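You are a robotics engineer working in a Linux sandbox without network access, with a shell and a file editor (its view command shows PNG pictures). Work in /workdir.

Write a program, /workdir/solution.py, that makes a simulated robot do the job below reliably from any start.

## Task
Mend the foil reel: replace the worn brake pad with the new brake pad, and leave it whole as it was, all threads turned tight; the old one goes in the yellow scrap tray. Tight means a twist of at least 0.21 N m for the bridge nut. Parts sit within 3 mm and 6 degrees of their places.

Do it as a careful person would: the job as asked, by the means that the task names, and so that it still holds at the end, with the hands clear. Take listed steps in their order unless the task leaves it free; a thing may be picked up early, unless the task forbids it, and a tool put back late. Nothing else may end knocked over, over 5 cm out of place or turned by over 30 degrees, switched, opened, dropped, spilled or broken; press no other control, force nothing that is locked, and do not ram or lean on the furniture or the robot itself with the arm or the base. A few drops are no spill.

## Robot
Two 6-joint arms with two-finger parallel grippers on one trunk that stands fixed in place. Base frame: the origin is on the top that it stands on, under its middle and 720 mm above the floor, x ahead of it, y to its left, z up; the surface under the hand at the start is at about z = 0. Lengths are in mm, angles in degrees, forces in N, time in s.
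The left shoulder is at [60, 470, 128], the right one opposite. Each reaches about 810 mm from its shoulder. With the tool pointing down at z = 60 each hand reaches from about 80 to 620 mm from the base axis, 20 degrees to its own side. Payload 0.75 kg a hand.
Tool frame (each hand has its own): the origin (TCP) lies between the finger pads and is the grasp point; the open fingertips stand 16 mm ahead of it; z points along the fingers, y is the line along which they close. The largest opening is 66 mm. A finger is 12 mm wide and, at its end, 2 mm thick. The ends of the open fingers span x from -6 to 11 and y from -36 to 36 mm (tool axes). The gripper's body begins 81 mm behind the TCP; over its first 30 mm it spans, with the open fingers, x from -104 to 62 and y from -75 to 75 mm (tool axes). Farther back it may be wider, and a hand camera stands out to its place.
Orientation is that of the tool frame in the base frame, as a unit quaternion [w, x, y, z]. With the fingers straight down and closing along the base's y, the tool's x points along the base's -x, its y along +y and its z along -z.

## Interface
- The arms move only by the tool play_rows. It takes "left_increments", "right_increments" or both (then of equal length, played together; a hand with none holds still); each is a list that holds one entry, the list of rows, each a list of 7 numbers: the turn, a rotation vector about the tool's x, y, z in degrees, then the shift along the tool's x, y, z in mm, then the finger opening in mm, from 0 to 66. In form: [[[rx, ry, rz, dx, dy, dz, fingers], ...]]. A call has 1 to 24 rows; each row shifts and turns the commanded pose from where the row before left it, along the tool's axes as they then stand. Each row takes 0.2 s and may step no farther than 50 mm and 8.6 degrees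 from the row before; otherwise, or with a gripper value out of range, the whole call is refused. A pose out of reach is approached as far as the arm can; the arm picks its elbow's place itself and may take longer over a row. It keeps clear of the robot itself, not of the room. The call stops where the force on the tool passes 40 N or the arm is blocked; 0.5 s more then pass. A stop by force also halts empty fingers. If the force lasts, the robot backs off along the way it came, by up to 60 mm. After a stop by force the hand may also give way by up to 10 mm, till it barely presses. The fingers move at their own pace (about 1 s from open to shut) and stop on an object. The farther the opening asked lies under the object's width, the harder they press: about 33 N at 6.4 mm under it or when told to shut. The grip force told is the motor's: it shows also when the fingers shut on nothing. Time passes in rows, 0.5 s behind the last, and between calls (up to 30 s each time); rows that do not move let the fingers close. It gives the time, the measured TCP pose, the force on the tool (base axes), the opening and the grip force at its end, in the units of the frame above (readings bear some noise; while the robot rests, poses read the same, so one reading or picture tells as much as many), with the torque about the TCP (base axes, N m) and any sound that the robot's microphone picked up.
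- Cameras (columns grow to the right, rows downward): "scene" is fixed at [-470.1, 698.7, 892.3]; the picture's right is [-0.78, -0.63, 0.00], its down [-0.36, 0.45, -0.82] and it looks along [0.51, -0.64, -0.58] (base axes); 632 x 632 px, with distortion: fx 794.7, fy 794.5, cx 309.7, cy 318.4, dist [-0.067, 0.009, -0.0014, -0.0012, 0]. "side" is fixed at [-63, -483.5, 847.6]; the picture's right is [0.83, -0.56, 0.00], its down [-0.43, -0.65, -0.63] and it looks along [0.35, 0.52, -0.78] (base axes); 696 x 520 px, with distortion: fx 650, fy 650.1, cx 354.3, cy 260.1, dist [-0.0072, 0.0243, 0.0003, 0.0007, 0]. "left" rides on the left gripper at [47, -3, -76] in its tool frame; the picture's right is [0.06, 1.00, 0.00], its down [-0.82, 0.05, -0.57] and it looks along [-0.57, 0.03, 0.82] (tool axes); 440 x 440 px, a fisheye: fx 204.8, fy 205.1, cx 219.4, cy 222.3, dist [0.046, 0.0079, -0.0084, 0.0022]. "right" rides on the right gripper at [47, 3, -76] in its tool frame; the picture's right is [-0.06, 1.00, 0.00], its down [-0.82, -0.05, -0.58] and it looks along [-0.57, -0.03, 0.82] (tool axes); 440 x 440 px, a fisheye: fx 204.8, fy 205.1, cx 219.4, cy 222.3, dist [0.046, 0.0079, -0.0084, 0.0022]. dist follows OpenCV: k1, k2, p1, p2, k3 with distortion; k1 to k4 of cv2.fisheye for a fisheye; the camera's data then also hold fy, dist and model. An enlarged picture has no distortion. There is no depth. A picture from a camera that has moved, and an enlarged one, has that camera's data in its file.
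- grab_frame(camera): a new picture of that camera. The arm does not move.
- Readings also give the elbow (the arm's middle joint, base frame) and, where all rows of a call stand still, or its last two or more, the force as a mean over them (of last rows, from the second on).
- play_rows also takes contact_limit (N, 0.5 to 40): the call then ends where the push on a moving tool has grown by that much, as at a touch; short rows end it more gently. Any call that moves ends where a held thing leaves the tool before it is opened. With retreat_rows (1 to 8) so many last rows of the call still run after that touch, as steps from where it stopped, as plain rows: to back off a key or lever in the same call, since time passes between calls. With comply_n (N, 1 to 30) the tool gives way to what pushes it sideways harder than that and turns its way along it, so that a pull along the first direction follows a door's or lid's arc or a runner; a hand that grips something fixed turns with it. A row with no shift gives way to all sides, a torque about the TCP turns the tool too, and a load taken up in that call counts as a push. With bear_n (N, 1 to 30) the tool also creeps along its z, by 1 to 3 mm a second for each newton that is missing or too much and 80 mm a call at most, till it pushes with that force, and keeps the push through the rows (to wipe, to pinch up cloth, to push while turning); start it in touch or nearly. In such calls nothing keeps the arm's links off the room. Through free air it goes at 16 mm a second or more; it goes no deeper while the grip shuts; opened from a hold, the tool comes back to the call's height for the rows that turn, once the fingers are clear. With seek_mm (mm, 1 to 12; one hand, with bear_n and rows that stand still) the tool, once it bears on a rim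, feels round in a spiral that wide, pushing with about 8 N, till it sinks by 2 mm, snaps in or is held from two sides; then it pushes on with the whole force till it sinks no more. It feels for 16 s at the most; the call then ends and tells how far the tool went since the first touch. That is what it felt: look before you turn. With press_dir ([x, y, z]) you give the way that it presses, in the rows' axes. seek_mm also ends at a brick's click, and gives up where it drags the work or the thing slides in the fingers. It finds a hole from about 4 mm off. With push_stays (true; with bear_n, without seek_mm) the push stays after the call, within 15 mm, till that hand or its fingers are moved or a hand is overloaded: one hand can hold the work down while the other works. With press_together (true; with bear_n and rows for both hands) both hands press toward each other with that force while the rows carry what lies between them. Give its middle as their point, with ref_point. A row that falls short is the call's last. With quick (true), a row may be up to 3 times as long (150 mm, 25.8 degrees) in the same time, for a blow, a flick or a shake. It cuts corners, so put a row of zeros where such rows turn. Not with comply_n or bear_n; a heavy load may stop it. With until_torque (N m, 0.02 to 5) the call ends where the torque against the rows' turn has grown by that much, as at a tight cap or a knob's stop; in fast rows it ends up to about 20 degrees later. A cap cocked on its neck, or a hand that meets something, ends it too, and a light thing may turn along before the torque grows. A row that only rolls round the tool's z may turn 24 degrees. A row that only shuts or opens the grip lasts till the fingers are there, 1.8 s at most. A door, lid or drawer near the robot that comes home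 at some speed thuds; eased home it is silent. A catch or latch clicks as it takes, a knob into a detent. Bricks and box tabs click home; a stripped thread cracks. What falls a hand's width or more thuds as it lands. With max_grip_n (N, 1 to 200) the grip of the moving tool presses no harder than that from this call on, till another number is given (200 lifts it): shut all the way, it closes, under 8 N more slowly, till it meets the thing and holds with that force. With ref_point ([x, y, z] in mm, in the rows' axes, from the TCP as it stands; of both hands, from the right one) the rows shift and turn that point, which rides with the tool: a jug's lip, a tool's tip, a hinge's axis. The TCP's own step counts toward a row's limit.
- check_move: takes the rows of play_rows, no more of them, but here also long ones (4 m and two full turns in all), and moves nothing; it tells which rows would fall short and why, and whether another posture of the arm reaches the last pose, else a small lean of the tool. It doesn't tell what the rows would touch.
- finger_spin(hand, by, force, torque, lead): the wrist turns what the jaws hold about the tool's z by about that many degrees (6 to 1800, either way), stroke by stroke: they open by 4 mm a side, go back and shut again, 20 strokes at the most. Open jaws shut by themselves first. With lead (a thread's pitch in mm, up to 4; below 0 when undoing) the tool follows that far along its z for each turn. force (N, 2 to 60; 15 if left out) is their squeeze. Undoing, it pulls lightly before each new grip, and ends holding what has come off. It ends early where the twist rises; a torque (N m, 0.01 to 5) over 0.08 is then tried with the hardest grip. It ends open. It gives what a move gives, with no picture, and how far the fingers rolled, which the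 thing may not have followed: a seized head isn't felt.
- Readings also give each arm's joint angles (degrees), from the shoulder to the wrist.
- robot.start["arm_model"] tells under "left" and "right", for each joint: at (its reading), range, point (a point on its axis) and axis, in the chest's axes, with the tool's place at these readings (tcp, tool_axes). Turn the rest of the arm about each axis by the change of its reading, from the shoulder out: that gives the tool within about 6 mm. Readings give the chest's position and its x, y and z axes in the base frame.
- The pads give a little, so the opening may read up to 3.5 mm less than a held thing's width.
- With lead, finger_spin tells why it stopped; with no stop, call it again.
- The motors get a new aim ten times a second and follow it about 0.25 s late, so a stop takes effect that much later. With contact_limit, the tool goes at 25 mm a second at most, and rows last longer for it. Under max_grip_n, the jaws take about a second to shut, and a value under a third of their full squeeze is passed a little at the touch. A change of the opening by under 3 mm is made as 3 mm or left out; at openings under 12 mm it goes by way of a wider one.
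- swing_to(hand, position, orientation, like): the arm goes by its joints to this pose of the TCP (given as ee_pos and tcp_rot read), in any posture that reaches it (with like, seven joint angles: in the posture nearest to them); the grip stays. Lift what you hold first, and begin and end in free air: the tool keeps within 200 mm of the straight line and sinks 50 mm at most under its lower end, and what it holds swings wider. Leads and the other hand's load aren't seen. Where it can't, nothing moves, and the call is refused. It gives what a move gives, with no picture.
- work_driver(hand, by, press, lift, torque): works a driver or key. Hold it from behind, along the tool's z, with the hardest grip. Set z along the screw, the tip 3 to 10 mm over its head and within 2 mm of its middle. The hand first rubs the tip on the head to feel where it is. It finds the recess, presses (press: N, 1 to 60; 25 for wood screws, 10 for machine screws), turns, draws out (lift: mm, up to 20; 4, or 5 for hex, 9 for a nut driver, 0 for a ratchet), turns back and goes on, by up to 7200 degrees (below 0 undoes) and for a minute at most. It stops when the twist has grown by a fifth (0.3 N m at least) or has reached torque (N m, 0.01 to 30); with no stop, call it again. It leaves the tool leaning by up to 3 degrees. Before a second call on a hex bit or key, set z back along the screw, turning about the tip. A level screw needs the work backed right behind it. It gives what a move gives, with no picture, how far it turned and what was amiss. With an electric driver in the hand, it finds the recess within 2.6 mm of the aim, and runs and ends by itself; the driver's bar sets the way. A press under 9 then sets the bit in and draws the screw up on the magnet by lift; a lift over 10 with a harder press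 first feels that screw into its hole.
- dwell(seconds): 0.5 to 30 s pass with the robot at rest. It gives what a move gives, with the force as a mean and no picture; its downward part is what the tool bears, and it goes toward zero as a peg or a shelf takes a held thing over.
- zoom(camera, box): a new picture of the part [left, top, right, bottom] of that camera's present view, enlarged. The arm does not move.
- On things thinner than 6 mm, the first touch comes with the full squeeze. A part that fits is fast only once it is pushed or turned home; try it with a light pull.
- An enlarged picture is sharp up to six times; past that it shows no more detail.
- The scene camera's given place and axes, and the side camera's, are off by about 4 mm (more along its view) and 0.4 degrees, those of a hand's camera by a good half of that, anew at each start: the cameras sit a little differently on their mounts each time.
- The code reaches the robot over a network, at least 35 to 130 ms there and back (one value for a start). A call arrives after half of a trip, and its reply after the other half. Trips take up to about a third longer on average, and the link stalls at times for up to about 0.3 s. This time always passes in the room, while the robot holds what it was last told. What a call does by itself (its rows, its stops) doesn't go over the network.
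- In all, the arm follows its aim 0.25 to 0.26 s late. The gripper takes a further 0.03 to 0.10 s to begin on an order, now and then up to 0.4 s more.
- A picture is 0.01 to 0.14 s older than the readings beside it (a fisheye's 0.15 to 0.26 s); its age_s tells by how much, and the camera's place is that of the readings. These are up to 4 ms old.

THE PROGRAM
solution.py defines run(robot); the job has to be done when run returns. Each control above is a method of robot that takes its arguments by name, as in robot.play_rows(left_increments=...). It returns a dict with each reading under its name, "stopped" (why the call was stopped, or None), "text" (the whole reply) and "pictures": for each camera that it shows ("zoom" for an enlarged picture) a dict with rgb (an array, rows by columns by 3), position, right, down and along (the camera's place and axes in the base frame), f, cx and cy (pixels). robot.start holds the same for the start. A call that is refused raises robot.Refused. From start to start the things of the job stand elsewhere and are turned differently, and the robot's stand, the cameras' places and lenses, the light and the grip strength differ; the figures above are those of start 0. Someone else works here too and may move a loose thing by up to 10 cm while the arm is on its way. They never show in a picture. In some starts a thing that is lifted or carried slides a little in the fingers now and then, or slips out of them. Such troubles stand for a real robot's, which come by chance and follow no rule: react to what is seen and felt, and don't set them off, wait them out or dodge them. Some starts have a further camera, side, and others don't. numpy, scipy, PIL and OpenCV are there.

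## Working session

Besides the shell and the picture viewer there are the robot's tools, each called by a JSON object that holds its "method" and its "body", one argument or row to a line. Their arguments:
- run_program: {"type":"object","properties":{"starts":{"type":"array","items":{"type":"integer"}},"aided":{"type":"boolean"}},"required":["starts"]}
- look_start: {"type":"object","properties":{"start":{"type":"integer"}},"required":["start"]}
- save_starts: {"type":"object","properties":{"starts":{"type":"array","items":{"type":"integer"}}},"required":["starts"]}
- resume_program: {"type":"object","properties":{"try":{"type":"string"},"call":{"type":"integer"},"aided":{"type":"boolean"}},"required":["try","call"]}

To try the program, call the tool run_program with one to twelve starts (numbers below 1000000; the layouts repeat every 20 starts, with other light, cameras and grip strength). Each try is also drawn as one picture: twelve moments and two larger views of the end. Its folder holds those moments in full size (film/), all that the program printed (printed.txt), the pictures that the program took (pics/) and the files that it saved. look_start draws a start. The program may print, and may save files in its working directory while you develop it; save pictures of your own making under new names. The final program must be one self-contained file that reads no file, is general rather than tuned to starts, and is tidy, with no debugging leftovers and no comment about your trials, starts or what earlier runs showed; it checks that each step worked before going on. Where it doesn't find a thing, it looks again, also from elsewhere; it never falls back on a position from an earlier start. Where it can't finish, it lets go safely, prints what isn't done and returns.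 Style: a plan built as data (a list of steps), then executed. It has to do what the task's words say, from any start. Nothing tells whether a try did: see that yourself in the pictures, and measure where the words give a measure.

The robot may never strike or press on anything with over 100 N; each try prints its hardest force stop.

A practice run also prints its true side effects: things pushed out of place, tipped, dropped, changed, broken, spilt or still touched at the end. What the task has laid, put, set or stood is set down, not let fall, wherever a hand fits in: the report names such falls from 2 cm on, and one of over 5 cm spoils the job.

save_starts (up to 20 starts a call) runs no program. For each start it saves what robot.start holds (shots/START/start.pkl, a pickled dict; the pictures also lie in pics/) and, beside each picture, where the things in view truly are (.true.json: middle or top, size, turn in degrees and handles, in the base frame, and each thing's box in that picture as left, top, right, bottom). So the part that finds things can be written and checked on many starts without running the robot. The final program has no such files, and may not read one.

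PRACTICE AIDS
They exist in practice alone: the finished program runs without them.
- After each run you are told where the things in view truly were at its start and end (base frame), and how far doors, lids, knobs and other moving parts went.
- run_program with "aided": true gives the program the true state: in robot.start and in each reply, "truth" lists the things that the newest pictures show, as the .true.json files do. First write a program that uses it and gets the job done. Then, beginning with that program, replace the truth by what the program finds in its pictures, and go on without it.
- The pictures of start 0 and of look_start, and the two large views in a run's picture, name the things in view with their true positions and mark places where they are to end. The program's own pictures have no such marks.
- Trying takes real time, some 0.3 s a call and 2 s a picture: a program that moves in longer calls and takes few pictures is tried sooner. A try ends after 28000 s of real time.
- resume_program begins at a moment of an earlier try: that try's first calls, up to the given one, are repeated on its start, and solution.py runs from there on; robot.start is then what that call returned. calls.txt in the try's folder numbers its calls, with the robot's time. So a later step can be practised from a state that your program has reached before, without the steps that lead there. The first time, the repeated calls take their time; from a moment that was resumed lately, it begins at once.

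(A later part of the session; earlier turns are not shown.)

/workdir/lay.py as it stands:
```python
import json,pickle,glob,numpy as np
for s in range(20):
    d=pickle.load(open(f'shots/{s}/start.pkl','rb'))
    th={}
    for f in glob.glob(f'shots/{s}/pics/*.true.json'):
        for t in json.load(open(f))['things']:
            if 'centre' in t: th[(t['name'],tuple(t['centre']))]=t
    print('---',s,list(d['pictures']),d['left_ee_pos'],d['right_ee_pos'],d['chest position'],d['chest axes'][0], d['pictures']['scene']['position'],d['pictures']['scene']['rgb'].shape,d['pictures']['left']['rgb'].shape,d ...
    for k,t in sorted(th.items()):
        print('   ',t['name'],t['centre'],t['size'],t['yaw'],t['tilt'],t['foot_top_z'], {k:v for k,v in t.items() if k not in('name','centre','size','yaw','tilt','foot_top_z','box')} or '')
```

View /workdir/start0/pics/000_scene.png

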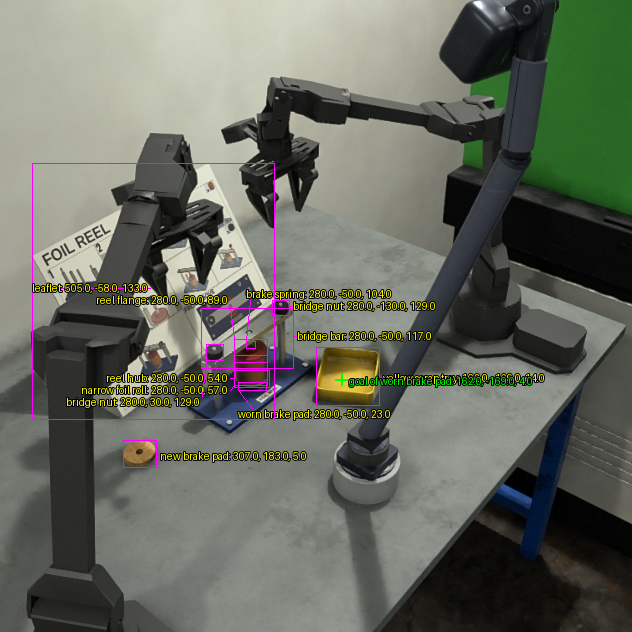

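```bash
cd /workdir; ls runs/002_start1/pics runs/003_start1/pics runs/004_start1/pics | head -80; python lay.py; cat dev/cal2.py dev/cal3.py dev/cal1.py
```

```text
runs/002_start1/pics:
000_left.json
000_left.png
000_right.json
000_right.png
000_scene.json
000_scene.png
000_side.json
000_side.png
001_zoom.json
001_zoom.png
002_zoom.json
002_zoom.png
003_zoom.json
003_zoom.png
004_zoom.json
004_zoom.png
005_zoom.json
005_zoom.png
006_zoom.json
006_zoom.png

runs/003_start1/pics:
000_left.json
000_left.png
000_right.json
000_right.png
000_scene.json
000_scene.png
000_side.json
000_side.png
001_zoom.json
001_zoom.png
002_zoom.json
002_zoom.png
003_zoom.json
003_zoom.png
004_zoom.json
004_zoom.png
005_zoom.json
005_zoom.png
006_zoom.json
006_zoom.png
007_zoom.json
007_zoom.png
008_zoom.json
008_zoom.png
009_zoom.json
009_zoom.png
010_zoom.json
010_zoom.png

runs/004_start1/pics:
000_left.json
000_left.png
000_right.json
000_right.png
000_scene.json
000_scene.png
000_side.json
000_side.png
048_left.json
048_left.png
049_zoom.json
049_zoom.png
--- 0 ['scene', 'right', 'left', 'side'] [277.1, 83.6, 288.1] [306.0, -177.0, 288.9] [-0.0, 0.1, 128.0] [1.0, 0.0004, 0.0] [-470.1  698.7  892.3] (632, 632, 3) (440, 440, 3) 204.8
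    brake spring [280.0, -50.0, 104.0] [19.0, 19.0, 15.0] -90.0 0 [96.0, 111.0] 
    bridge bar [280.0, -50.0, 117.0] [190.0, 30.0, 10.0] -90.0 0 [112.0, 122.0] 
    bridge nut [280.0, -130.0, 129.0] [28.0, 28.0, 13.0] -90.0 0 [122.0, 135.0] 
    bridge nut [280.0, 30.0, 129.0] [28.0, 28.0, 13.0] -90.0 0 [122.0, 135.0] 
    leaflet [505.0, -58.0, 133.0] [420.0, 193.0, 265.0] -86.0 0 [0.0, 265.0] 
    narrow foil roll [280.0, -50.0, 57.0] [54.0, 54.0, 50.0] -90.0 0 [32.0, 82.0] 
    new brake pad [307.0, 183.0, 5.0] [50.0, 50.0, 9.0] 70.0 0 [0.0, 9.0] 
    reel flange [280.0, -50.0, 89.0] [58.0, 58.0, 14.0] -90.0 0 [82.0, 96.0] 
    reel hub [280.0, -50.0, 54.0] [58.0, 58.0, 53.0] -90.0 0 [27.0, 80.0] 
    worn brake pad [280.0, -50.0, 23.0] [50.0, 50.0, 9.0] -90.0 0 [18.0, 27.0] 
    yellow scrap tray [162.0, -169.0, 14.0] [120.0, 100.0, 28.0] -60.0 0 [0.0, 28.0] 
--- 1 ['scene', 'right', 'left', 'side'] [315.3, 276.5, 289.9] [300.2, -470.5, 323.9] [-0.1, -0.1, 128.0] [1.0, 0.0, 0.0] [-257.7 -472.9  931.2] (632, 632, 3) (440, 440, 3) 204.8
    bridge bar [180.0, 50.0, 117.0] [190.0, 30.0, 10.0] -90.0 0 [112.0, 122.0] 
    bridge nut [180.0, -30.0, 129.0] [28.0, 28.0, 13.0] -90.0 0 [122.0, 135.0] 
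    bridge nut [180.0, 130.0, 129.0] [28.0, 28.0, 13.0] -90.0 0 [122.0, 135.0] 
    leaflet [367.0, 10.0, 133.0] [420.0, 193.0, 265.0] -96.0 0 [0.0, 265.0] 
    narrow foil roll [180.0, 50.0, 57.0] [54.0, 54.0, 50.0] -90.0 0 [32.0, 82.0] 
    new brake pad [183.0, 218.0, 5.0] [50.0, 50.0, 9.0] -61.0 0 [0.0, 9.0] 
    reel flange [180.0, 50.0, 89.0] [58.0, 58.0, 14.0] -90.0 0 [82.0, 96.0] 
    reel hub [180.0, 50.0, 54.0] [58.0, 58.0, 53.0] -90.0 0 [27.0, 80.0] 
    worn brake pad [180.0, 50.0, 23.0] [50.0, 50.0, 9.0] -90.0 0 [18.0, 27.0] 
    yellow scrap tray [148.0, -190.0, 14.0] [120.0, 100.0, 28.0] -98.0 0 [0.0, 28.0] 
--- 2 ['scene', 'right', 'left', 'side'] [302.6, 182.8, 289.2] [275.7, -84.4, 288.5] [0.1, 0.0, 128.0] [1.0, 0.0, 0.0] [-115.7  439.7  849.2] (632, 632, 3) (440, 440, 3) 204.8
    brake spring [130.0, 0.0, 104.0] [19.0, 19.0, 15.0] -90.0 0 [96.0, 111.0] 
    bridge bar [130.0, 0.0, 117.0] [190.0, 30.0, 10.0] -90.0 0 [112.0, 122.0] 
    bridge nut [130.0, -80.0, 129.0] [28.0, 28.0, 13.0] -90.0 0 [122.0, 135.0] 
    bridge nut [130.0, 80.0, 129.0] [28.0, 28.0, 13.0] -90.0 0 [122.0, 135.0] 
    leaflet [397.0, -55.0, 133.0] [420.0, 193.0, 265.0] -90.0 0 [0.0, 265.0] 
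    narrow foil roll [130.0, 0.0, 57.0] [54.0, 54.0, 50.0] -90.0 0 [32.0, 82.0] 
    new brake pad [170.0, 214.0, 5.0] [50.0, 50.0, 9.0] 61.0 0 [0.0, 9.0] 
    reel flange [130.0, 0.0, 89.0] [58.0, 58.0, 14.0] -90.0 0 [82.0, 96.0] 
    reel hub [130.0, 0.0, 54.0] [58.0, 58.0, 53.0] -90.0 0 [27.0, 80.0] 
    worn brake pad [130.0, 0.0, 23.0] [50.0, 50.0, 9.0] -90.0 0 [18.0, 27.0] 
    yellow scrap tray [122.0, -198.0, 14.0] [120.0, 100.0, 28.0] -162.0 0 [0.0, 28.0] 
--- 3 ['scene', 'right', 'left', 'side'] [307.0, 176.6, 289.6] [280.2, -66.3, 288.1] [-0.0, -0.1, 128.2] [1.0, 0.0, 0.0] [-275.5 -351.5  880.7] (632, 632, 3) (440, 440, 3) 204.8
    bridge bar [280.0, 50.0, 117.0] [190.0, 30.0, 10.0] -90.0 0 [112.0, 122.0] 
    bridge nut [280.0, -30.0, 129.0] [28.0, 28.0, 13.0] -90.0 0 [122.0, 135.0] 
    bridge nut [280.0, 130.0, 129.0] [28.0, 28.0, 13.0] -90.0 0 [122.0, 135.0] 
    leaflet [494.0, 121.0, 133.0] [420.0, 193.0, 265.0] -101.0 0 [0.0, 265.0] 
    narrow foil roll [280.0, 50.0, 57.0] [54.0, 54.0, 50.0] -90.0 0 [32.0, 82.0] 
    new brake pad [143.0, 225.0, 5.0] [50.0, 50.0, 9.0] 41.0 0 [0.0, 9.0] 
    reel flange [280.0, 50.0, 89.0] [58.0, 58.0, 14.0] -90.0 0 [82.0, 96.0] 
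    reel hub [280.0, 50.0, 54.0] [58.0, 58.0, 53.0] -90.0 0 [27.0, 80.0] 
    worn brake pad [280.0, 50.0, 23.0] [50.0, 50.0, 9.0] -90.0 0 [18.0, 27.0] 
    yellow scrap tray [332.0, -201.0, 14.0] [120.0, 100.0, 28.0] -104.0 0 [0.0, 28.0] 
--- 4 ['scene', 'right', 'left', 'side'] [312.2, 165.9, 288.5] [274.5, -87.4, 288.3] [-0.1, -0.0, 128.0] [1.0, 0.0004, 0.0] [-275.3  457.4  700.6] (632, 632, 3) (440, 440, 3) 204.8
    brake spring [280.0, 50.0, 104.0] [19.0, 19.0, 15.0] -90.0 0 [96.0, 111.0] 
    bridge bar [280.0, 50.0, 117.0] [190.0, 30.0, 10.0] -90.0 0 [112.0, 122.0] 
    bridge nut [280.0, -30.0, 129.0] [28.0, 28.0, 13.0] -90.0 0 [122.0, 135.0] 
    bridge nut [280.0, 130.0, 129.0] [28.0, 28.0, 13.0] -90.0 0 [122.0, 135.0] 
    leaflet [568.0, -89.0, 133.0] [420.0, 193.0, 265.0] -87.0 0 [0.0, 265.0] 
    narrow foil roll [280.0, 50.0, 57.0] [54.0, 54.0, 50.0] -90.0 0 [32.0, 82.0] 
    new brake pad [164.0, 114.0, 5.0] [50.0, 50.0, 9.0] 102.0 0 [0.0, 9.0] 
    reel flange [280.0, 50.0, 89.0] [58.0, 58.0, 14.0] -90.0 0 [82.0, 96.0] 
    reel hub [280.0, 50.0, 54.0] [58.0, 58.0, 53.0] -90.0 0 [27.0, 80.0] 
    worn brake pad [280.0, 50.0, 23.0] [50.0, 50.0, 9.0] -90.0 0 [18.0, 27.0] 
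    yellow scrap tray [323.0, -156.0, 14.0] [120.0, 100.0, 28.0] -74.0 0 [0.0, 28.0] 
--- 5 ['scene', 'right', 'left', 'side'] [284.9, 211.1, 289.3] [278.1, -75.3, 287.8] [0.1, 0.0, 127.9] [1.0, 0.0, 0.0] [-271.1  514.5  660. ] (632, 632, 3) (440, 440, 3) 204.8
    brake spring [280.0, 50.0, 104.0] [19.0, 19.0, 15.0] -90.0 0 [96.0, 111.0] 
    bridge bar [280.0, 50.0, 117.0] [190.0, 30.0, 10.0] -90.0 0 [112.0, 122.0] 
    bridge nut [280.0, -30.0, 129.0] [28.0, 28.0, 13.0] -90.0 0 [122.0, 135.0] 
    bridge nut [280.0, 130.0, 129.0] [28.0, 28.0, 13.0] -90.0 0 [122.0, 135.0] 
    leaflet [459.0, 51.0, 133.0] [420.0, 193.0, 265.0] -80.0 0 [0.0, 265.0] 
    narrow foil roll [280.0, 50.0, 57.0] [54.0, 54.0, 50.0] -90.0 0 [32.0, 82.0] 
    new brake pad [173.0, 129.0, 5.0] [50.0, 50.0, 9.0] 156.0 0 [0.0, 9.0] 
    reel flange [280.0, 50.0, 89.0] [58.0, 58.0, 14.0] -90.0 0 [82.0, 96.0] 
    reel hub [280.0, 50.0, 54.0] [58.0, 58.0, 53.0] -90.0 0 [27.0, 80.0] 
    worn brake pad [280.0, 50.0, 23.0] [50.0, 50.0, 9.0] -90.0 0 [18.0, 27.0] 
    yellow scrap tray [147.0, -102.0, 14.0] [120.0, 100.0, 28.0] -92.0 0 [0.0, 28.0] 
--- 6 ['scene', 'right', 'left', 'side'] [318.9, 153.0, 288.6] [264.8, -113.3, 289.1] [-0.2, -0.1, 127.8] [1.0, 0.0, 0.0] [-592.6  632.1  835.4] (632, 632, 3) (440, 440, 3) 204.8
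    brake spring [230.0, 0.0, 104.0] [19.0, 19.0, 15.0] -90.0 0 [96.0, 111.0] 
    bridge bar [230.0, 0.0, 117.0] [190.0, 30.0, 10.0] -90.0 0 [112.0, 122.0] 
    bridge nut [230.0, -80.0, 129.0] [28.0, 28.0, 13.0] -90.0 0 [122.0, 135.0] 
    bridge nut [230.0, 80.0, 129.0] [28.0, 28.0, 13.0] -90.0 0 [122.0, 135.0] 
    leaflet [420.0, 75.0, 133.0] [420.0, 193.0, 265.0] -80.0 0 [0.0, 265.0] 
    narrow foil roll [230.0, 0.0, 57.0] [54.0, 54.0, 50.0] -90.0 0 [32.0, 82.0] 
    new brake pad [230.0, 193.0, 5.0] [50.0, 50.0, 9.0] 107.0 0 [0.0, 9.0] 
    reel flange [230.0, 0.0, 89.0] [58.0, 58.0, 14.0] -90.0 0 [82.0, 96.0] 
    reel hub [230.0, 0.0, 54.0] [58.0, 58.0, 53.0] -90.0 0 [27.0, 80.0] 
    worn brake pad [230.0, 0.0, 23.0] [50.0, 50.0, 9.0] -90.0 0 [18.0, 27.0] 
    yellow scrap tray [123.0, -226.0, 14.0] [120.0, 100.0, 28.0] -109.0 0 [0.0, 28.0] 
--- 7 ['scene', 'right', 'left', 'side'] [271.3, 228.3, 332.9] [280.9, -64.6, 287.7] [0.1, 0.0, 128.1] [1.0, 0.0, 0.0] [-204.7  527.1  690.4] (632, 632, 3) (440, 440, 3) 204.8
    brake spring [180.0, 50.0, 104.0] [19.0, 19.0, 15.0] -90.0 0 [96.0, 111.0] 
    bridge bar [180.0, 50.0, 117.0] [190.0, 30.0, 10.0] -90.0 0 [112.0, 122.0] 
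    bridge nut [180.0, -30.0, 129.0] [28.0, 28.0, 13.0] -90.0 0 [122.0, 135.0] 
    bridge nut [180.0, 130.0, 129.0] [28.0, 28.0, 13.0] -90.0 0 [122.0, 135.0] 
    leaflet [438.0, -7.0, 133.0] [420.0, 193.0, 265.0] -89.0 0 [0.0, 265.0] 
    narrow foil roll [180.0, 50.0, 57.0] [54.0, 54.0, 50.0] -90.0 0 [32.0, 82.0] 
    new brake pad [262.0, 179.0, 5.0] [50.0, 50.0, 9.0] -129.0 0 [0.0, 9.0] 
    reel flange [180.0, 50.0, 89.0] [58.0, 58.0, 14.0] -90.0 0 [82.0, 96.0] 
    reel hub [180.0, 50.0, 54.0] [58.0, 58.0, 53.0] -90.0 0 [27.0, 80.0] 
    worn brake pad [180.0, 50.0, 23.0] [50.0, 50.0, 9.0] -90.0 0 [18.0, 27.0] 
    yellow scrap tray [123.0, -201.0, 14.0] [120.0, 100.0, 28.0] -68.0 0 [0.0, 28.0] 
--- 8 ['scene', 'right', 'left', 'side'] [396.1, 471.2, 283.7] [296.1, -193.5, 289.5] [0.1, 0.0, 128.0] [1.0, 0.0, 0.0] [-322.6 -531.9  763. ] (632, 632, 3) (440, 440, 3) 204.8
    brake spring [180.0, -50.0, 104.0] [19.0, 19.0, 15.0] -90.0 0 [96.0, 111.0] 
    bridge bar [180.0, -50.0, 117.0] [190.0, 30.0, 10.0] -90.0 0 [112.0, 122.0] 
    bridge nut [180.0, -130.0, 129.0] [28.0, 28.0, 13.0] -90.0 0 [122.0, 135.0] 
    bridge nut [180.0, 30.0, 129.0] [28.0, 28.0, 13.0] -90.0 0 [122.0, 135.0] 
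    leaflet [397.0, -76.0, 133.0] [420.0, 193.0, 265.0] -89.0 0 [0.0, 265.0] 
    narrow foil roll [180.0, -50.0, 57.0] [54.0, 54.0, 50.0] -90.0 0 [32.0, 82.0] 
    new brake pad [189.0, 117.0, 5.0] [50.0, 50.0, 9.0] 22.0 0 [0.0, 9.0] 
    reel flange [180.0, -50.0, 89.0] [58.0, 58.0, 14.0] -90.0 0 [82.0, 96.0] 
    reel hub [180.0, -50.0, 54.0] [58.0, 58.0, 53.0] -90.0 0 [27.0, 80.0] 
    worn brake pad [180.0, -50.0, 23.0] [50.0, 50.0, 9.0] -90.0 0 [18.0, 27.0] 
    yellow scrap tray [132.0, -276.0, 14.0] [120.0, 100.0, 28.0] -96.0 0 [0.0, 28.0] 
--- 9 ['scene', 'right', 'left', 'side'] [311.6, 168.1, 288.5] [269.7, -102.1, 288.4] [-0.1, -0.0, 128.0] [1.0, 0.0004, 0.0] [-297.6  471.6  729. ] (632, 632, 3) (440, 440, 3) 204.8
    brake spring [230.0, 0.0, 104.0] [19.0, 19.0, 15.0] -90.0 0 [96.0, 111.0] 
    bridge bar [230.0, 0.0, 117.0] [190.0, 30.0, 10.0] -90.0 0 [112.0, 122.0] 
    bridge nut [230.0, -80.0, 129.0] [28.0, 28.0, 13.0] -90.0 0 [122.0, 135.0] 
    bridge nut [230.0, 80.0, 129.0] [28.0, 28.0, 13.0] -90.0 0 [122.0, 135.0] 
    leaflet [449.0, 23.0, 133.0] [420.0, 193.0, 265.0] -77.0 0 [0.0, 265.0] 
    narrow foil roll [230.0, 0.0, 57.0] [54.0, 54.0, 50.0] -90.0 0 [32.0, 82.0] 
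    new brake pad [144.0, 216.0, 5.0] [50.0, 50.0, 9.0] -30.0 0 [0.0, 9.0] 
    reel flange [230.0, 0.0, 89.0] [58.0, 58.0, 14.0] -90.0 0 [82.0, 96.0] 
    reel hub [230.0, 0.0, 54.0] [58.0, 58.0, 53.0] -90.0 0 [27.0, 80.0] 
    worn brake pad [230.0, 0.0, 23.0] [50.0, 50.0, 9.0] -90.0 0 [18.0, 27.0] 
    yellow scrap tray [96.0, -181.0, 14.0] [120.0, 100.0, 28.0] -65.0 0 [0.0, 28.0] 
--- 10 ['scene', 'right', 'left', 'side'] [276.5, 85.6, 288.1] [301.3, -183.8, 289.3] [0.1, 0.1, 127.9] [1.0, 0.0, 0.0] [-259.3  585.8  656.5] (632, 632, 3) (440, 440, 3) 204.8
    brake spring [180.0, -50.0, 104.0] [19.0, 19.0, 15.0] -90.0 0 [96.0, 111.0] 
    bridge bar [180.0, -50.0, 117.0] [190.0, 30.0, 10.0] -90.0 0 [112.0, 122.0] 
    bridge nut [180.0, -130.0, 129.0] [28.0, 28.0, 13.0] -90.0 0 [122.0, 135.0] 
    bridge nut [180.0, 30.0, 129.0] [28.0, 28.0, 13.0] -90.0 0 [122.0, 135.0] 
    leaflet [422.0, -143.0, 133.0] [420.0, 193.0, 265.0] -83.0 0 [0.0, 265.0] 
    narrow foil roll [180.0, -50.0, 57.0] [54.0, 54.0, 50.0] -90.0 0 [32.0, 82.0] 
    new brake pad [371.0, 192.0, 5.0] [50.0, 50.0, 9.0] 148.0 0 [0.0, 9.0] 
    reel flange [180.0, -50.0, 89.0] [58.0, 58.0, 14.0] -90.0 0 [82.0, 96.0] 
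    reel hub [180.0, -50.0, 54.0] [58.0, 58.0, 53.0] -90.0 0 [27.0, 80.0] 
    worn brake pad [180.0, -50.0, 23.0] [50.0, 50.0, 9.0] -90.0 0 [18.0, 27.0] 
    yellow scrap tray [85.0, -253.0, 14.0] [120.0, 100.0, 28.0] -80.0 0 [0.0, 28.0] 
--- 11 ['scene', 'right', 'left', 'side'] [310.7, 280.4, 290.1] [282.9, -54.4, 288.1] [-0.0, -0.1, 128.0] [1.0, 0.0, 0.0] [-178.5  385.5  900.6] (632, 632, 3) (440, 440, 3) 204.8
    bridge bar [230.0, 50.0, 117.0] [190.0, 30.0, 10.0] -90.0 0 [112.0, 122.0] 
    bridge nut [230.0, -30.0, 129.0] [28.0, 28.0, 13.0] -90.0 0 [122.0, 135.0] 
    bridge nut [230.0, 130.0, 129.0] [28.0, 28.0, 13.0] -90.0 0 [122.0, 135.0] 
    leaflet [505.0, -46.0, 133.0] [420.0, 193.0, 265.0] -92.0 0 [0.0, 265.0] 
    narrow foil roll [230.0, 50.0, 57.0] [54.0, 54.0, 50.0] -90.0 0 [32.0, 82.0] 
    new brake pad [425.0, 246.0, 5.0] [50.0, 50.0, 9.0] 99.0 0 [0.0, 9.0] 
    reel flange [230.0, 50.0, 89.0] [58.0, 58.0, 14.0] -90.0 0 [82.0, 96.0] 
    reel hub [230.0, 50.0, 54.0] [58.0, 58.0, 53.0] -90.0 0 [27.0, 80.0] 
    yellow scrap tray [147.0, -157.0, 14.0] [120.0, 100.0, 28.0] -122.0 0 [0.0, 28.0] 
--- 12 ['scene', 'right', 'left', 'side'] [265.7, 116.2, 315.1] [276.4, -80.9, 287.8] [0.1, -0.1, 128.0] [1.0, 0.0, 0.0] [121.7 474.1 821.3] (632, 632, 3) (440, 440, 3) 204.8
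    bridge bar [380.0, 50.0, 117.0] [190.0, 30.0, 10.0] -90.0 0 [112.0, 122.0] 
    bridge nut [380.0, -30.0, 129.0] [28.0, 28.0, 13.0] -90.0 0 [122.0, 135.0] 
    bridge nut [380.0, 130.0, 129.0] [28.0, 28.0, 13.0] -90.0 0 [122.0, 135.0] 
    leaflet [656.0, 53.0, 133.0] [420.0, 193.0, 265.0] -87.0 0 [0.0, 265.0] 
    narrow foil roll [380.0, 50.0, 57.0] [54.0, 54.0, 50.0] -90.0 0 [32.0, 82.0] 
    new brake pad [509.0, 40.0, 5.0] [50.0, 50.0, 9.0] 89.0 0 [0.0, 9.0] 
    reel flange [380.0, 50.0, 89.0] [58.0, 58.0, 14.0] -90.0 0 [82.0, 96.0] 
    reel hub [380.0, 50.0, 54.0] [58.0, 58.0, 53.0] -90.0 0 [27.0, 80.0] 
    worn brake pad [380.0, 50.0, 23.0] [50.0, 50.0, 9.0] -90.0 0 [18.0, 27.0] 
    yellow scrap tray [346.0, -208.0, 14.0] [120.0, 100.0, 28.0] -53.0 0 [0.0, 28.0] 
--- 13 ['scene', 'right', 'left', 'side'] [305.8, 286.5, 290.4] [300.1, -470.1, 323.9] [0.1, -0.0, 127.9] [1.0, 0.0, 0.0] [-199.5  403.   895.2] (632, 632, 3) (440, 440, 3) 204.8
    bridge bar [180.0, 50.0, 117.0] [190.0, 30.0, 10.0] -90.0 0 [112.0, 122.0] 
    bridge nut [180.0, -30.0, 129.0] [28.0, 28.0, 13.0] -90.0 0 [122.0, 135.0] 
    bridge nut [180.0, 130.0, 129.0] [28.0, 28.0, 13.0] -90.0 0 [122.0, 135.0] 
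    leaflet [431.0, -54.0, 133.0] [420.0, 193.0, 265.0] -97.0 0 [0.0, 265.0] 
    narrow foil roll [180.0, 50.0, 57.0] [54.0, 54.0, 50.0] -90.0 0 [32.0, 82.0] 
    new brake pad [163.0, 259.0, 5.0] [50.0, 50.0, 9.0] -61.0 0 [0.0, 9.0] 
    reel flange [180.0, 50.0, 89.0] [58.0, 58.0, 14.0] -90.0 0 [82.0, 96.0] 
    reel hub [180.0, 50.0, 54.0] [58.0, 58.0, 53.0] -90.0 0 [27.0, 80.0] 
    worn brake pad [180.0, 50.0, 23.0] [50.0, 50.0, 9.0] -90.0 0 [18.0, 27.0] 
--- 14 ['scene', 'right', 'left', 'side'] [279.5, 74.1, 288.1] [282.5, -212.8, 289.7] [0.1, -0.1, 127.9] [1.0, 0.0004, 0.0] [-223.1  519.7  613.4] (632, 632, 3) (440, 440, 3) 204.8
    brake spring [180.0, 0.0, 104.0] [19.0, 19.0, 15.0] -90.0 0 [96.0, 111.0] 
    bridge bar [180.0, 0.0, 117.0] [190.0, 30.0, 10.0] -90.0 0 [112.0, 122.0] 
    bridge nut [180.0, -80.0, 129.0] [28.0, 28.0, 13.0] -90.0 0 [122.0, 135.0] 
    bridge nut [180.0, 80.0, 129.0] [28.0, 28.0, 13.0] -90.0 0 [122.0, 135.0] 
    leaflet [441.0, -3.0, 133.0] [420.0, 193.0, 265.0] -90.0 0 [0.0, 265.0] 
    narrow foil roll [180.0, 0.0, 57.0] [54.0, 54.0, 50.0] -90.0 0 [32.0, 82.0] 
    new brake pad [291.0, -18.0, 5.0] [50.0, 50.0, 9.0] 24.0 0 [0.0, 9.0] 
    reel flange [180.0, 0.0, 89.0] [58.0, 58.0, 14.0] -90.0 0 [82.0, 96.0] 
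    reel hub [180.0, 0.0, 54.0] [58.0, 58.0, 53.0] -90.0 0 [27.0, 80.0] 
    worn brake pad [180.0, 0.0, 23.0] [50.0, 50.0, 9.0] -90.0 0 [18.0, 27.0] 
    yellow scrap tray [240.0, -247.0, 14.0] [120.0, 100.0, 28.0] -111.0 0 [0.0, 28.0] 
--- 15 ['scene', 'right', 'left', 'side'] [302.6, 383.5, 290.7] [300.3, -469.7, 323.9] [0.1, -0.2, 127.9] [1.0, 0.0, 0.0] [-517.1  350.4  879.5] (632, 632, 3) (440, 440, 3) 204.8
    brake spring [130.0, 50.0, 104.0] [19.0, 19.0, 15.0] -90.0 0 [96.0, 111.0] 
    bridge bar [130.0, 50.0, 117.0] [190.0, 30.0, 10.0] -90.0 0 [112.0, 122.0] 
    bridge nut [130.0, -30.0, 129.0] [28.0, 28.0, 13.0] -90.0 0 [122.0, 135.0] 
    bridge nut [130.0, 130.0, 129.0] [28.0, 28.0, 13.0] -90.0 0 [122.0, 135.0] 
    leaflet [361.0, 33.0, 133.0] [420.0, 193.0, 265.0] -77.0 0 [0.0, 265.0] 
    narrow foil roll [130.0, 50.0, 57.0] [54.0, 54.0, 50.0] -90.0 0 [32.0, 82.0] 
    new brake pad [39.0, 197.0, 5.0] [50.0, 50.0, 9.0] -27.0 0 [0.0, 9.0] 
    reel flange [130.0, 50.0, 89.0] [58.0, 58.0, 14.0] -90.0 0 [82.0, 96.0] 
    reel hub [130.0, 50.0, 54.0] [58.0, 58.0, 53.0] -90.0 0 [27.0, 80.0] 
    worn brake pad [130.0, 50.0, 23.0] [50.0, 50.0, 9.0] -90.0 0 [18.0, 27.0] 
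--- 16 ['scene', 'right', 'left', 'side'] [346.5, 326.1, 289.8] [300.2, -470.5, 323.8] [-0.0, -0.0, 128.0] [1.0, 0.0, 0.0] [-296.8  454.5  848. ] (632, 632, 3) (440, 440, 3) 204.8
    bridge bar [180.0, 50.0, 117.0] [190.0, 30.0, 10.0] -90.0 0 [112.0, 122.0] 
    bridge nut [180.0, -30.0, 129.0] [28.0, 28.0, 13.0] -90.0 0 [122.0, 135.0] 
    bridge nut [180.0, 130.0, 129.0] [28.0, 28.0, 13.0] -90.0 0 [122.0, 135.0] 
    leaflet [410.0, 82.0, 133.0] [420.0, 193.0, 265.0] -83.0 0 [0.0, 265.0] 
    narrow foil roll [180.0, 50.0, 57.0] [54.0, 54.0, 50.0] -90.0 0 [32.0, 82.0] 
    new brake pad [194.0, 254.0, 5.0] [50.0, 50.0, 9.0] -7.0 0 [0.0, 9.0] 
    reel flange [180.0, 50.0, 89.0] [58.0, 58.0, 14.0] -90.0 0 [82.0, 96.0] 
    reel hub [180.0, 50.0, 54.0] [58.0, 58.0, 53.0] -90.0 0 [27.0, 80.0] 
    worn brake pad [180.0, 50.0, 23.0] [50.0, 50.0, 9.0] -90.0 0 [18.0, 27.0] 
--- 17 ['scene', 'right', 'left', 'side'] [396.3, 471.8, 283.2] [345.6, -299.8, 290.2] [-0.2, 0.1, 127.9] [1.0, 0.0, 0.0] [-160.5 -490.9  942.9] (632, 632, 3) (440, 440, 3) 204.8
    bridge bar [180.0, -50.0, 117.0] [190.0, 30.0, 10.0] -90.0 0 [112.0, 122.0] 
    bridge nut [180.0, -130.0, 129.0] [28.0, 28.0, 13.0] -90.0 0 [122.0, 135.0] 
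    bridge nut [180.0, 30.0, 129.0] [28.0, 28.0, 13.0] -90.0 0 [122.0, 135.0] 
    leaflet [416.0, -134.0, 133.0] [420.0, 193.0, 265.0] -74.0 0 [0.0, 265.0] 
    narrow foil roll [180.0, -50.0, 57.0] [54.0, 54.0, 50.0] -90.0 0 [32.0, 82.0] 
    new brake pad [191.0, 138.0, 5.0] [50.0, 50.0, 9.0] -93.0 0 [0.0, 9.0] 
    reel flange [180.0, -50.0, 89.0] [58.0, 58.0, 14.0] -90.0 0 [82.0, 96.0] 
    reel hub [180.0, -50.0, 54.0] [58.0, 58.0, 53.0] -90.0 0 [27.0, 80.0] 
    worn brake pad [180.0, -50.0, 23.0] [50.0, 50.0, 9.0] -90.0 0 [18.0, 27.0] 
    yellow scrap tray [63.0, -271.0, 14.0] [120.0, 100.0, 28.0] -50.0 0 [0.0, 28.0] 
--- 18 ['scene', 'right', 'left', 'side'] [262.5, 121.8, 288.8] [308.1, -173.2, 289.6] [-0.2, -0.0, 127.8] [1.0, 0.0004, 0.0] [-311.2 -515.4  754.9] (632, 632, 3) (440, 440, 3) 204.8
    brake spring [180.0, 0.0, 104.0] [19.0, 19.0, 15.0] -90.0 0 [96.0, 111.0] 
    bridge bar [180.0, 0.0, 117.0] [190.0, 30.0, 10.0] -90.0 0 [112.0, 122.0] 
    bridge nut [180.0, -80.0, 129.0] [28.0, 28.0, 13.0] -90.0 0 [122.0, 135.0] 
    bridge nut [180.0, 80.0, 129.0] [28.0, 28.0, 13.0] -90.0 0 [122.0, 135.0] 
    leaflet [428.0, 41.0, 133.0] [420.0, 193.0, 265.0] -89.0 0 [0.0, 265.0] 
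    narrow foil roll [180.0, 0.0, 57.0] [54.0, 54.0, 50.0] -90.0 0 [32.0, 82.0] 
    new brake pad [282.0, -5.0, 5.0] [50.0, 50.0, 9.0] 79.0 0 [0.0, 9.0] 
    reel flange [180.0, 0.0, 89.0] [58.0, 58.0, 14.0] -90.0 0 [82.0, 96.0] 
    reel hub [180.0, 0.0, 54.0] [58.0, 58.0, 53.0] -90.0 0 [27.0, 80.0] 
    worn brake pad [180.0, 0.0, 23.0] [50.0, 50.0, 9.0] -90.0 0 [18.0, 27.0] 
    yellow scrap tray [44.0, -140.0, 14.0] [120.0, 100.0, 28.0] -108.0 0 [0.0, 28.0] 
--- 19 ['scene', 'right', 'left', 'side'] [290.0, 203.5, 289.4] [272.2, -93.6, 288.7] [-0.0, 0.0, 128.0] [1.0, 0.0, 0.0] [-727.1  623.2  808. ] (632, 632, 3) (440, 440, 3) 204.8
    brake spring [130.0, 0.0, 104.0] [19.0, 19.0, 15.0] -90.0 0 [96.0, 111.0] 
    bridge bar [130.0, 0.0, 117.0] [190.0, 30.0, 10.0] -90.0 0 [112.0, 122.0] 
    bridge nut [130.0, -80.0, 129.0] [28.0, 28.0, 13.0] -90.0 0 [122.0, 135.0] 
    bridge nut [130.0, 80.0, 129.0] [28.0, 28.0, 13.0] -90.0 0 [122.0, 135.0] 
    leaflet [335.0, -86.0, 133.0] [420.0, 193.0, 265.0] -83.0 0 [0.0, 265.0] 
    narrow foil roll [130.0, 0.0, 57.0] [54.0, 54.0, 50.0] -90.0 0 [32.0, 82.0] 
    new brake pad [172.0, 193.0, 5.0] [50.0, 50.0, 9.0] -96.0 0 [0.0, 9.0] 
    reel flange [130.0, 0.0, 89.0] [58.0, 58.0, 14.0] -90.0 0 [82.0, 96.0] 
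    reel hub [130.0, 0.0, 54.0] [58.0, 58.0, 53.0] -90.0 0 [27.0, 80.0] 
    worn brake pad [130.0, 0.0, 23.0] [50.0, 50.0, 9.0] -90.0 0 [18.0, 27.0] 
    yellow scrap tray [49.0, -178.0, 14.0] [120.0, 100.0, 28.0] -101.0 0 [0.0, 28.0] 
import sys,pickle; sys.path.insert(0,'dev')
from ba import *
out=pickle.load(open('dev/cal1.pkl','rb')); items=[]
for (s,h),L in out.items():
    for o in L:
        o['v']=View(o['l']['pics'][h]); o['T']=o['f']['T']; o['others']=moved(finger_solids(66),inv(o['M'])); items.append(o)
g=bundle(items,reel,G0,[k for k in G0 if k not in('barz','nz')],4)
print(g)
for o in items: o['true']=o['W']@inv(o['T'])@inv(o['M'])
montage([draw(o['v'],[o['f']],3)[:700] for o in items[3::19]],2,'pics/a.png')
for o in items: del o['v']
pickle.dump(out,open('dev/cal2.pkl','wb'))
import sys,pickle; sys.path.insert(0,'dev')
from m0 import *; from k0 import Chain
from scipy.optimize import least_squares
np.set_printoptions(precision=2,suppress=True,linewidth=190)
out=pickle.load(open('dev/cal2.pkl','rb'))
for (s,h),L in out.items():
    ch=Chain(L[0]['model']); Q=[];QT=[];QC=[]
    for o in L:
        q=np.array(o['l']['r'][h+'_joint angles'])[ch.idx]; qi=ch.ik(o['tool'],q); Q.append(qi); QT.append(ch.ik(o['true'],q)); QC.append(ch.ik(o['l']['cmd'],q))
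        o['dq']=qi-q
    Q=np.array(Q);QT=np.array(QT);QC=np.array(QC)
    print(s,h,'ik-read',np.mean([o['dq'] for o in L],0),np.std([o['dq'] for o in L],0))
    D=QT-Q; mv=np.diff(Q,axis=0,prepend=Q[:1])
    print('  true-read mean',D.mean(0),'std',D.std(0))
    if s in(9,10):
        for i in range(len(L)): print('     d',D[i]-D.mean(0),'move',mv[i].round(1),'cmd-q',QC[i]-Q[i])
import sys,pickle,time; sys.path.insert(0,'dev')
from m0 import *
np.set_printoptions(precision=2,suppress=True,linewidth=170)
import v0
out={}; ims=[]
S=reel()
for s in (2,4,9,10):
    d=pickle.load(open(f'runs/005_start{s}/log.pkl','rb')); c=[t for t in d['start']['truth'] if t['name']=='bridge bar'][0]['centre']
    W=frame([c[0],c[1],0])
    for h in ('left','right'):
        L=[l for l in d['log'] if 'pics' in l and l['h']==h]
        ms=[untwist(inv(MOUNT[h])@inv(fit(View(l['pics'][h]),fingers(65.9),inv(MOUNT[h]),np.diag(np.array([2.5,2.5,2.5,.2,.2,.2])**2),passes=((16,8),(8,3),(3,.9)))['T'])) for l in L]
        print(s,h,np.median(ms,0),np.std(ms,0)); M=MOUNT[h]@twist(np.median(ms,0))
        for l in L:
            v=View(l['pics'][h]); tool=v.pose@inv(MOUNT[h]); T0=inv(tool@M)@W
            A=inv(W)@tool@frame([0,0,-100]); Ad=np.zeros((6,6)); Ad[:3,:3]=Ad[3:,3:]=A[:3,:3]; Ad[:3,3:]=np.cross(A[:3,3],A[:3,:3].T).T*np.pi/180
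            cov=Ad@np.diag(np.array([8,8,8,4,4,4])**2)@Ad.T
            t=time.time()
            f=fit(v,S,T0,cov,moved(finger_solids(66),inv(M)),((30,16),(16,7),(7,2.5),(3,.9)))
            true=W@inv(f['T'])@inv(M)
            e=np.r_[true[:3,3]-tool[:3,3],rotvec(true[:3,:3]@tool[:3,:3].T)]
            print('  ',tool[:3,3].round(0),e,round(f['support'],2),f['count'],np.array(l['r'][h+'_joint angles']),round(time.time()-t,2))
            out.setdefault((s,h),[]).append(dict(l=l,f=f,M=M,tool=tool,true=true,W=W,model=d['start']['arm_model'][h]))
        ims+= [draw(View(o['l']['pics'][h]),[o['f']],1) for o in out[s,h][:2]]
montage(ims,4,'pics/a.png'); pickle.dump(out,open('dev/cal1.pkl','wb'))
```

```bash
cd /workdir; python - <<'E'
import cv2,numpy as np
ims=[cv2.imread(f'runs/002_start1/pics/00{i}_zoom.png') for i in range(1,7)]
ims=[cv2.resize(i,(632,632)) if i.shape[0]==i.shape[1] else cv2.copyMakeBorder(cv2.resize(i,(632,int(632*i.shape[0]/i.shape[1]))),0,632-int(632*i.shape[0]/i.shape[1]),0,0,0) for i in ims]
cv2.imwrite('pics/a.png',np.vstack([np.hstack(ims[:3]),np.hstack(ims[3:])]))
E
python dev/cal3.py | head -80
```

```text
2 left ik-read [-0.01 -0.04  0.01 -0.03 -0.05  0.01] [0.03 0.04 0.06 0.06 0.03 0.05]
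  true-read mean [-0.94  0.84 -1.36  0.05  3.76  0.83] std [0.08 0.14 0.27 0.21 0.2  0.21]
2 right ik-read [-0.04  0.06 -0.07 -0.06  0.03 -0.04] [0.05 0.04 0.05 0.04 0.04 0.05]
  true-read mean [-0.35  0.58 -1.15 -0.3   2.45  2.14] std [0.19 0.17 0.33 0.23 0.23 0.24]
4 left ik-read [ 0.    0.01 -0.   -0.07  0.02 -0.02] [0.03 0.04 0.05 0.04 0.04 0.04]
  true-read mean [ 2.41 -0.49  0.88 -2.78 -3.26 -2.84] std [0.17 0.21 0.37 0.27 0.39 0.27]
4 right ik-read [-0.04 -0.01 -0.01  0.   -0.08 -0.01] [0.04 0.08 0.18 0.03 0.09 0.04]
  true-read mean [-0.12  1.43 -2.85 -0.72  3.11  0.6 ] std [0.19 0.53 0.91 0.29 0.51 0.32]
9 left ik-read [-0.01  0.04 -0.08  0.01  0.09 -0.03] [0.03 0.04 0.07 0.05 0.06 0.03]
  true-read mean [ 0.3   0.3  -0.63 -0.26  0.13  1.42] std [0.14 0.24 0.45 0.17 0.41 0.14]
     d [-0.12  0.12 -0.11  0.16  0.03 -0.07] move [0. 0. 0. 0. 0. 0.] cmd-q [ 0.32  0.2  -0.4   0.49 -0.06  0.59]
     d [ 0.38  0.29 -0.72 -0.44  0.62  0.38] move [ -6.7  -1.5   3.2  -3.9   0.7 -23.8] cmd-q [-0.05 -1.22  0.8  -0.07 -0.31 -0.43]
     d [-0.01  0.05 -0.12  0.04  0.21  0.03] move [  6.4  -3.2  10.7   1.  -11.   39.4] cmd-q [ 0.24 -0.91  0.4   0.19 -0.05  0.15]
     d [-0.17  0.13 -0.18  0.2   0.12 -0.22] move [  5.    1.2  -8.8  -7.4  -2.3 -12.1] cmd-q [ 0.17  0.41 -0.8   0.16 -0.19 -0.43]
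     d [-0.15  0.15 -0.21  0.27  0.13 -0.03] move [ -0.8  11.3 -10.5   3.6  16.5 -25.3] cmd-q [-0.27  0.19 -0.3   0.12 -0.14 -0.25]
     d [ 0.06 -0.09  0.13 -0.11 -0.09  0.05] move [ -2.2   1.1  -0.8  -3.   -9.4 -24. ] cmd-q [-0.42  0.18  0.15  0.16  0.09 -0.41]
     d [-0.02 -0.21  0.37  0.   -0.32 -0.06] move [ 4.1 -4.3  3.3 -1.4 -6.2 98.2] cmd-q [ 0.18 -1.36  0.56  0.1  -0.45  0.54]
     d [ 0.04 -0.17  0.28 -0.03 -0.26  0.05] move [-4.1 -4.5  5.1 10.5  3.6 -5. ] cmd-q [-0.33 -1.    0.52  0.45  0.11 -0.3 ]
     d [-0.13  0.05 -0.03  0.16  0.07 -0.11] move [  2.4   8.4  -6.7 -10.6   4.5 -87. ] cmd-q [ 0.32  0.04  0.51  0.03 -0.19 -0.27]
     d [ 0.11 -0.35  0.53 -0.16 -0.48  0.05] move [ -2.    7.4 -18.9   0.7   9.6  73.8] cmd-q [-0.45 -0.5   1.03  0.21 -0.97  0.35]
     d [-0.01 -0.39  0.72 -0.   -0.62 -0.02] move [  0.2  -4.7  17.8   5.6 -11.1  11. ] cmd-q [ 0.19 -1.45  1.07  0.44 -0.68  0.23]
     d [ 0.03 -0.09  0.24 -0.08 -0.22  0.03] move [ -1.1  -6.6   1.2   0.1  -6.5 -72.6] cmd-q [-0.52 -1.39  0.79  0.44 -0.69 -0.69]
     d [ 0.1   0.56 -1.02 -0.08  1.    0.1 ] move [  1.4 -18.   23.5  -5.4  -4.   -5.7] cmd-q [ 0.33 -0.76  0.48 -0.27 -0.25 -0.09]
     d [-0.1  -0.06  0.11  0.08 -0.2  -0.16] move [  1.7  15.4 -19.6  -0.2   6.5  37.5] cmd-q [ 0.16 -0.01 -0.02  0.2  -0.47  0.33]
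9 right ik-read [-0.06 -0.13  0.22  0.05 -0.12 -0.03] [0.03 0.06 0.08 0.03 0.05 0.07]
  true-read mean [-1.14  0.11 -0.95  2.78  1.48  0.86] std [0.12 0.32 0.51 0.2  0.44 0.24]
     d [ 0.07 -0.36  0.58 -0.1  -0.44  0.1 ] move [0. 0. 0. 0. 0. 0.] cmd-q [ 0.31  0.54 -0.83  0.08  0.08  0.34]
     d [ 0.12  0.13 -0.4  -0.18  0.36  0.18] move [  1.2  -4.   -1.   -4.9   7.2 -41.7] cmd-q [ 0.24 -0.59 -0.73  0.17  0.1  -0.51]
     d [ 0.07  0.01 -0.23 -0.16  0.33  0.13] move [-1.4 -5.9 12.1 -1.5 -8.5 -0. ] cmd-q [-0.25 -0.31 -0.15 -0.11  0.16  0.23]
     d [-0.18 -0.09  0.28  0.27 -0.18 -0.28] move [ 4.   7.8 -7.2  3.7 -0.4 53.9] cmd-q [ 0.29  0.46 -0.59  0.43 -0.11  0.48]
     d [-0.07 -0.48  0.73  0.21 -0.69 -0.13] move [  3.8   3.8 -11.8  -7.    7.1  33.9] cmd-q [ 0.32  0.62 -0.91 -0.01  0.18  0.18]
     d [-0.05  0.57 -0.62  0.03  0.62  0.26] move [ -5.3  -7.   17.9   8.7  -3.2 -80.5] cmd-q [-0.19 -0.58  0.03  0.09  0.18 -0.18]
     d [ 0.21  0.29 -0.72 -0.29  0.62  0.21] move [ -3.4  -2.   -6.8  -3.2   7.1 -15.1] cmd-q [-0.22 -0.29 -1.15  0.05  0.27 -0.6 ]
     d [-0.15  0.19 -0.15  0.25  0.13 -0.22] move [ 6.8  4.7 -5.5 -4.2 -4.9 25.6] cmd-q [ 0.03  0.7  -1.08  0.23  0.27  0.13]
     d [-0.11  0.52 -0.68  0.2   0.37 -0.52] move [-1.3 -3.3  8.7 -1.   3.7 13.6] cmd-q [-0.38 -0.6   0.13  0.08  0.08  0.02]
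     d [-0.07  0.01  0.05  0.08 -0.2   0.02] move [ -0.   13.2 -26.5   9.   13.3  11. ] cmd-q [ 0.01  0.39 -0.34  0.47 -0.27  0.42]
     d [ 0.09 -0.09  0.01 -0.2  -0.05  0.15] move [ -6.3  -8.8  20.7   0.4 -16.2 -12.5] cmd-q [-0.25 -0.76  0.12 -0.02  0.02 -0.44]
     d [ 0.16  0.12 -0.25 -0.24  0.29  0.32] move [  1.5  -1.5   3.5   1.2   2.8 -22.4] cmd-q [ 0.35 -0.38 -0.16  0.03  0.42 -0.13]
     d [-0.15 -0.48  0.83  0.24 -0.7  -0.32] move [ 5.7  4.4 -9.4 -3.6 -1.8 71.3] cmd-q [ 0.18  0.45 -0.64  0.28  0.14  0.18]
     d [ 0.04 -0.34  0.55 -0.1  -0.48  0.09] move [-3.9 -0.2  0.2  4.9  5.3 -3.8] cmd-q [-0.29 -0.71 -0.06  0.45  0.2  -0.17]
10 left ik-read [-0.02  0.   -0.01  0.03 -0.08  0.06] [0.03 0.04 0.09 0.04 0.06 0.06]
  true-read mean [ 0.82  0.07 -0.82  0.12 -1.37  6.93] std [0.11 0.36 0.66 0.21 0.49 0.31]
     d [-0.08 -0.1   0.32 -0.06 -0.09 -0.24] move [0. 0. 0. 0. 0. 0.] cmd-q [ 0.1   0.35 -0.55  0.1   0.2   0.07]
     d [-0.   -0.25  0.44 -0.23 -0.04 -0.09] move [  0.9   8.7 -19.8   0.6   7.6  36.5] cmd-q [ 0.31 -0.05  0.18  0.19 -0.1   0.24]
     d [-0.06 -0.16  0.27 -0.05 -0.28 -0.04] move [ 0.   0.5  0.5  4.   3.9 -1. ] cmd-q [-0.43  0.31  0.17  0.39  0.23 -0.67]
     d [-0.06 -0.39  0.87 -0.09 -0.65 -0.06] move [ -1.9   6.   -1.7   4.6  -0.9 -29.2] cmd-q [-0.4   0.47 -0.62  0.19  0.23 -0.55]
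     d [-0.19  0.48 -0.57  0.4  -0.03 -0.67] move [  3.2 -13.7  15.4  -7.7  -1.1  17.8] cmd-q [ 0.37 -1.59  0.68 -0.42  0.42  1.31]
     d [-0.05  0.22 -0.39  0.03  0.3  -0.12] move [ 0. -0.  0. -0.  0.  0.] cmd-q [ -0.26  -1.54  10.21   0.03 -20.39 -56.14]
     d [ 0.05  0.32 -0.6  -0.09  0.67  0.34] move [ -1.8  -8.1  10.8   2.8  -7.3 -11.7] cmd-q [ -3.38   6.1   -0.54   2.69 -12.66 -60.19]
     d [-0.05  0.37 -0.8  -0.    0.57 -0.57] move [  0.3  14.4 -30.8  -5.4  22.8  11.6] cmd-q [  1.49  -2.27  12.56  -1.41 -23.19 -52.67]
     d [ 0.14  0.49 -1.04  0.01  0.81  0.2 ] move [ -0.4 -21.3  37.5  12.  -18.2   6.9] cmd-q [ -6.47   9.71  -5.38  -5.68  -7.99 -63.3 ]
     d [ 0.16  0.1  -0.25 -0.25  0.29  0.16] move [-3.4  0.7  0.3 -1.  -8.9 13.8] cmd-q [ -3.3   14.83 -12.16   1.49  -2.71 -58.87]
     d [ 0.07 -0.84  1.43 -0.02 -0.99  0.38] move [  1.9  24.3 -42.   -5.1  26.7  50.9] cmd-q [  3.67   0.63   7.27  -3.51 -15.96 -52.9 ]
     d [ 0.09 -0.32  0.5  -0.16 -0.41  0.22] move [ -0.3   1.9  -2.2   2.7   0.4 -36.7] cmd-q [  4.64   5.67  -2.45  -5.5   -8.84 -59.19]
     d [ 0.13 -0.07  0.   -0.04 -0.22  0.38] move [  0.6 -20.5  30.5   4.9 -12.2  30.5] cmd-q [ -2.89  10.39  -8.57  -6.36  -2.94 -66.75]
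     d [-0.15  0.15 -0.19  0.54  0.07  0.12] move [  2.9  -1.3   5.8  -8.2  -3.8 -10.2] cmd-q [ -4.31   2.76   6.25  -3.75 -22.01 -72.56]
10 right ik-read [ 0.06 -0.02  0.02  0.01  0.11  0.02] [0.05 0.04 0.05 0.03 0.03 0.04]
  true-read mean [ 2.55  1.58 -1.81 -6.65  0.35 -2.52] std [0.26 0.17 0.22 0.29 0.17 0.23]
     d [-0.08 -0.24  0.35 -0.08  0.04 -0.09] move [0. 0. 0. 0. 0. 0.] cmd-q [ 0.29  0.35 -0.48  0.06 -0.25  0.21]
     d [-0.22  0.13 -0.38  0.2   0.24 -0.15] move [  8.6   9.  -20.2  -6.9   6.5 -22.3] cmd-q [-0.09  0.38 -0.64  0.36 -0.16 -0.48]
     d [ 0.15 -0.37  0.37 -0.3  -0.34  0.14] move [ -8.9  -0.9  10.3  14.6 -11.9  34.6] cmd-q [-0.25 -1.04  0.5   0.23 -0.5   0.12]
     d [-0.22  0.1  -0.09  0.25 -0.27 -0.28] move [ 7.3 -7.2  5.  -9.5 10.   7.1] cmd-q [-0.11 -0.6   0.15  0.22  0.06 -0.04]
     d [-0.24  0.32 -0.29  0.21  0.2  -0.2 ] move [ -3.3  -1.   -0.2   6.8   1.7 -35.6] cmd-q [-0.32 -0.55 -0.56  0.44 -0.06 -0.51]
     d [ 0.07 -0.06 -0.04  0.02  0.09 -0.06] move [-1.7  8.  -5.4 -3.8 -2.9 26.5] cmd-q [-0.2   0.18 -0.65  0.13 -0.17  0.16]
     d [-0.5   0.14 -0.13  0.53  0.03 -0.38] move [  6.9  -2.3  -1.9  -4.8  -3.1 -35.7] cmd-q [-0.04 -0.98 -0.49  0.41 -0.3  -0.61]
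     d [ 0.29  0.07 -0.21 -0.28  0.24  0.19] move [-10.4  -6.1   9.1   4.6   6.9  16.5] cmd-q [-0.36 -0.88  0.55  0.31 -0.21  0.22]
     d [ 0.37 -0.05  0.18 -0.45 -0.06  0.24] move [ -3.   -2.6   6.5   9.  -13.9   8. ] cmd-q [-0.35 -0.49  0.16  0.42 -0.13  0.  ]
     d [-0.19  0.    0.08  0.45 -0.03 -0.29] move [ 11.8   3.7  -6.9 -16.3   5.6   6.2] cmd-q [ 0.07  0.21 -0.4   0.06 -0.06 -0.04]
     d [ 0.41  0.13 -0.05 -0.31  0.01  0.23] move [-8.4 -2.8 -0.2 12.9  5.8 28.9] cmd-q [-0.25 -0.78  0.64  0.41 -0.31  0.07]
     d [-0.15  0.06 -0.1   0.09  0.07  0.19] move [  4.7   6.5  -8.4  -0.7  -2.2 -62.3] cmd-q [-0.03  0.04 -0.23  0.39 -0.32 -0.52]
     d [ 0.21 -0.08  0.15 -0.15 -0.1   0.09] move [-4.3 -8.9 21.5  3.6 -6.5 74.2] cmd-q [-0.34 -0.89  0.59  0.43 -0.16  0.03]
     d [ 0.08 -0.16  0.16 -0.18 -0.12  0.38] move [ -0.9  13.  -17.7   1.6   1.  -67.3] cmd-q [-0.59  0.36 -0.67  0.53  0.08 -0.63]
```

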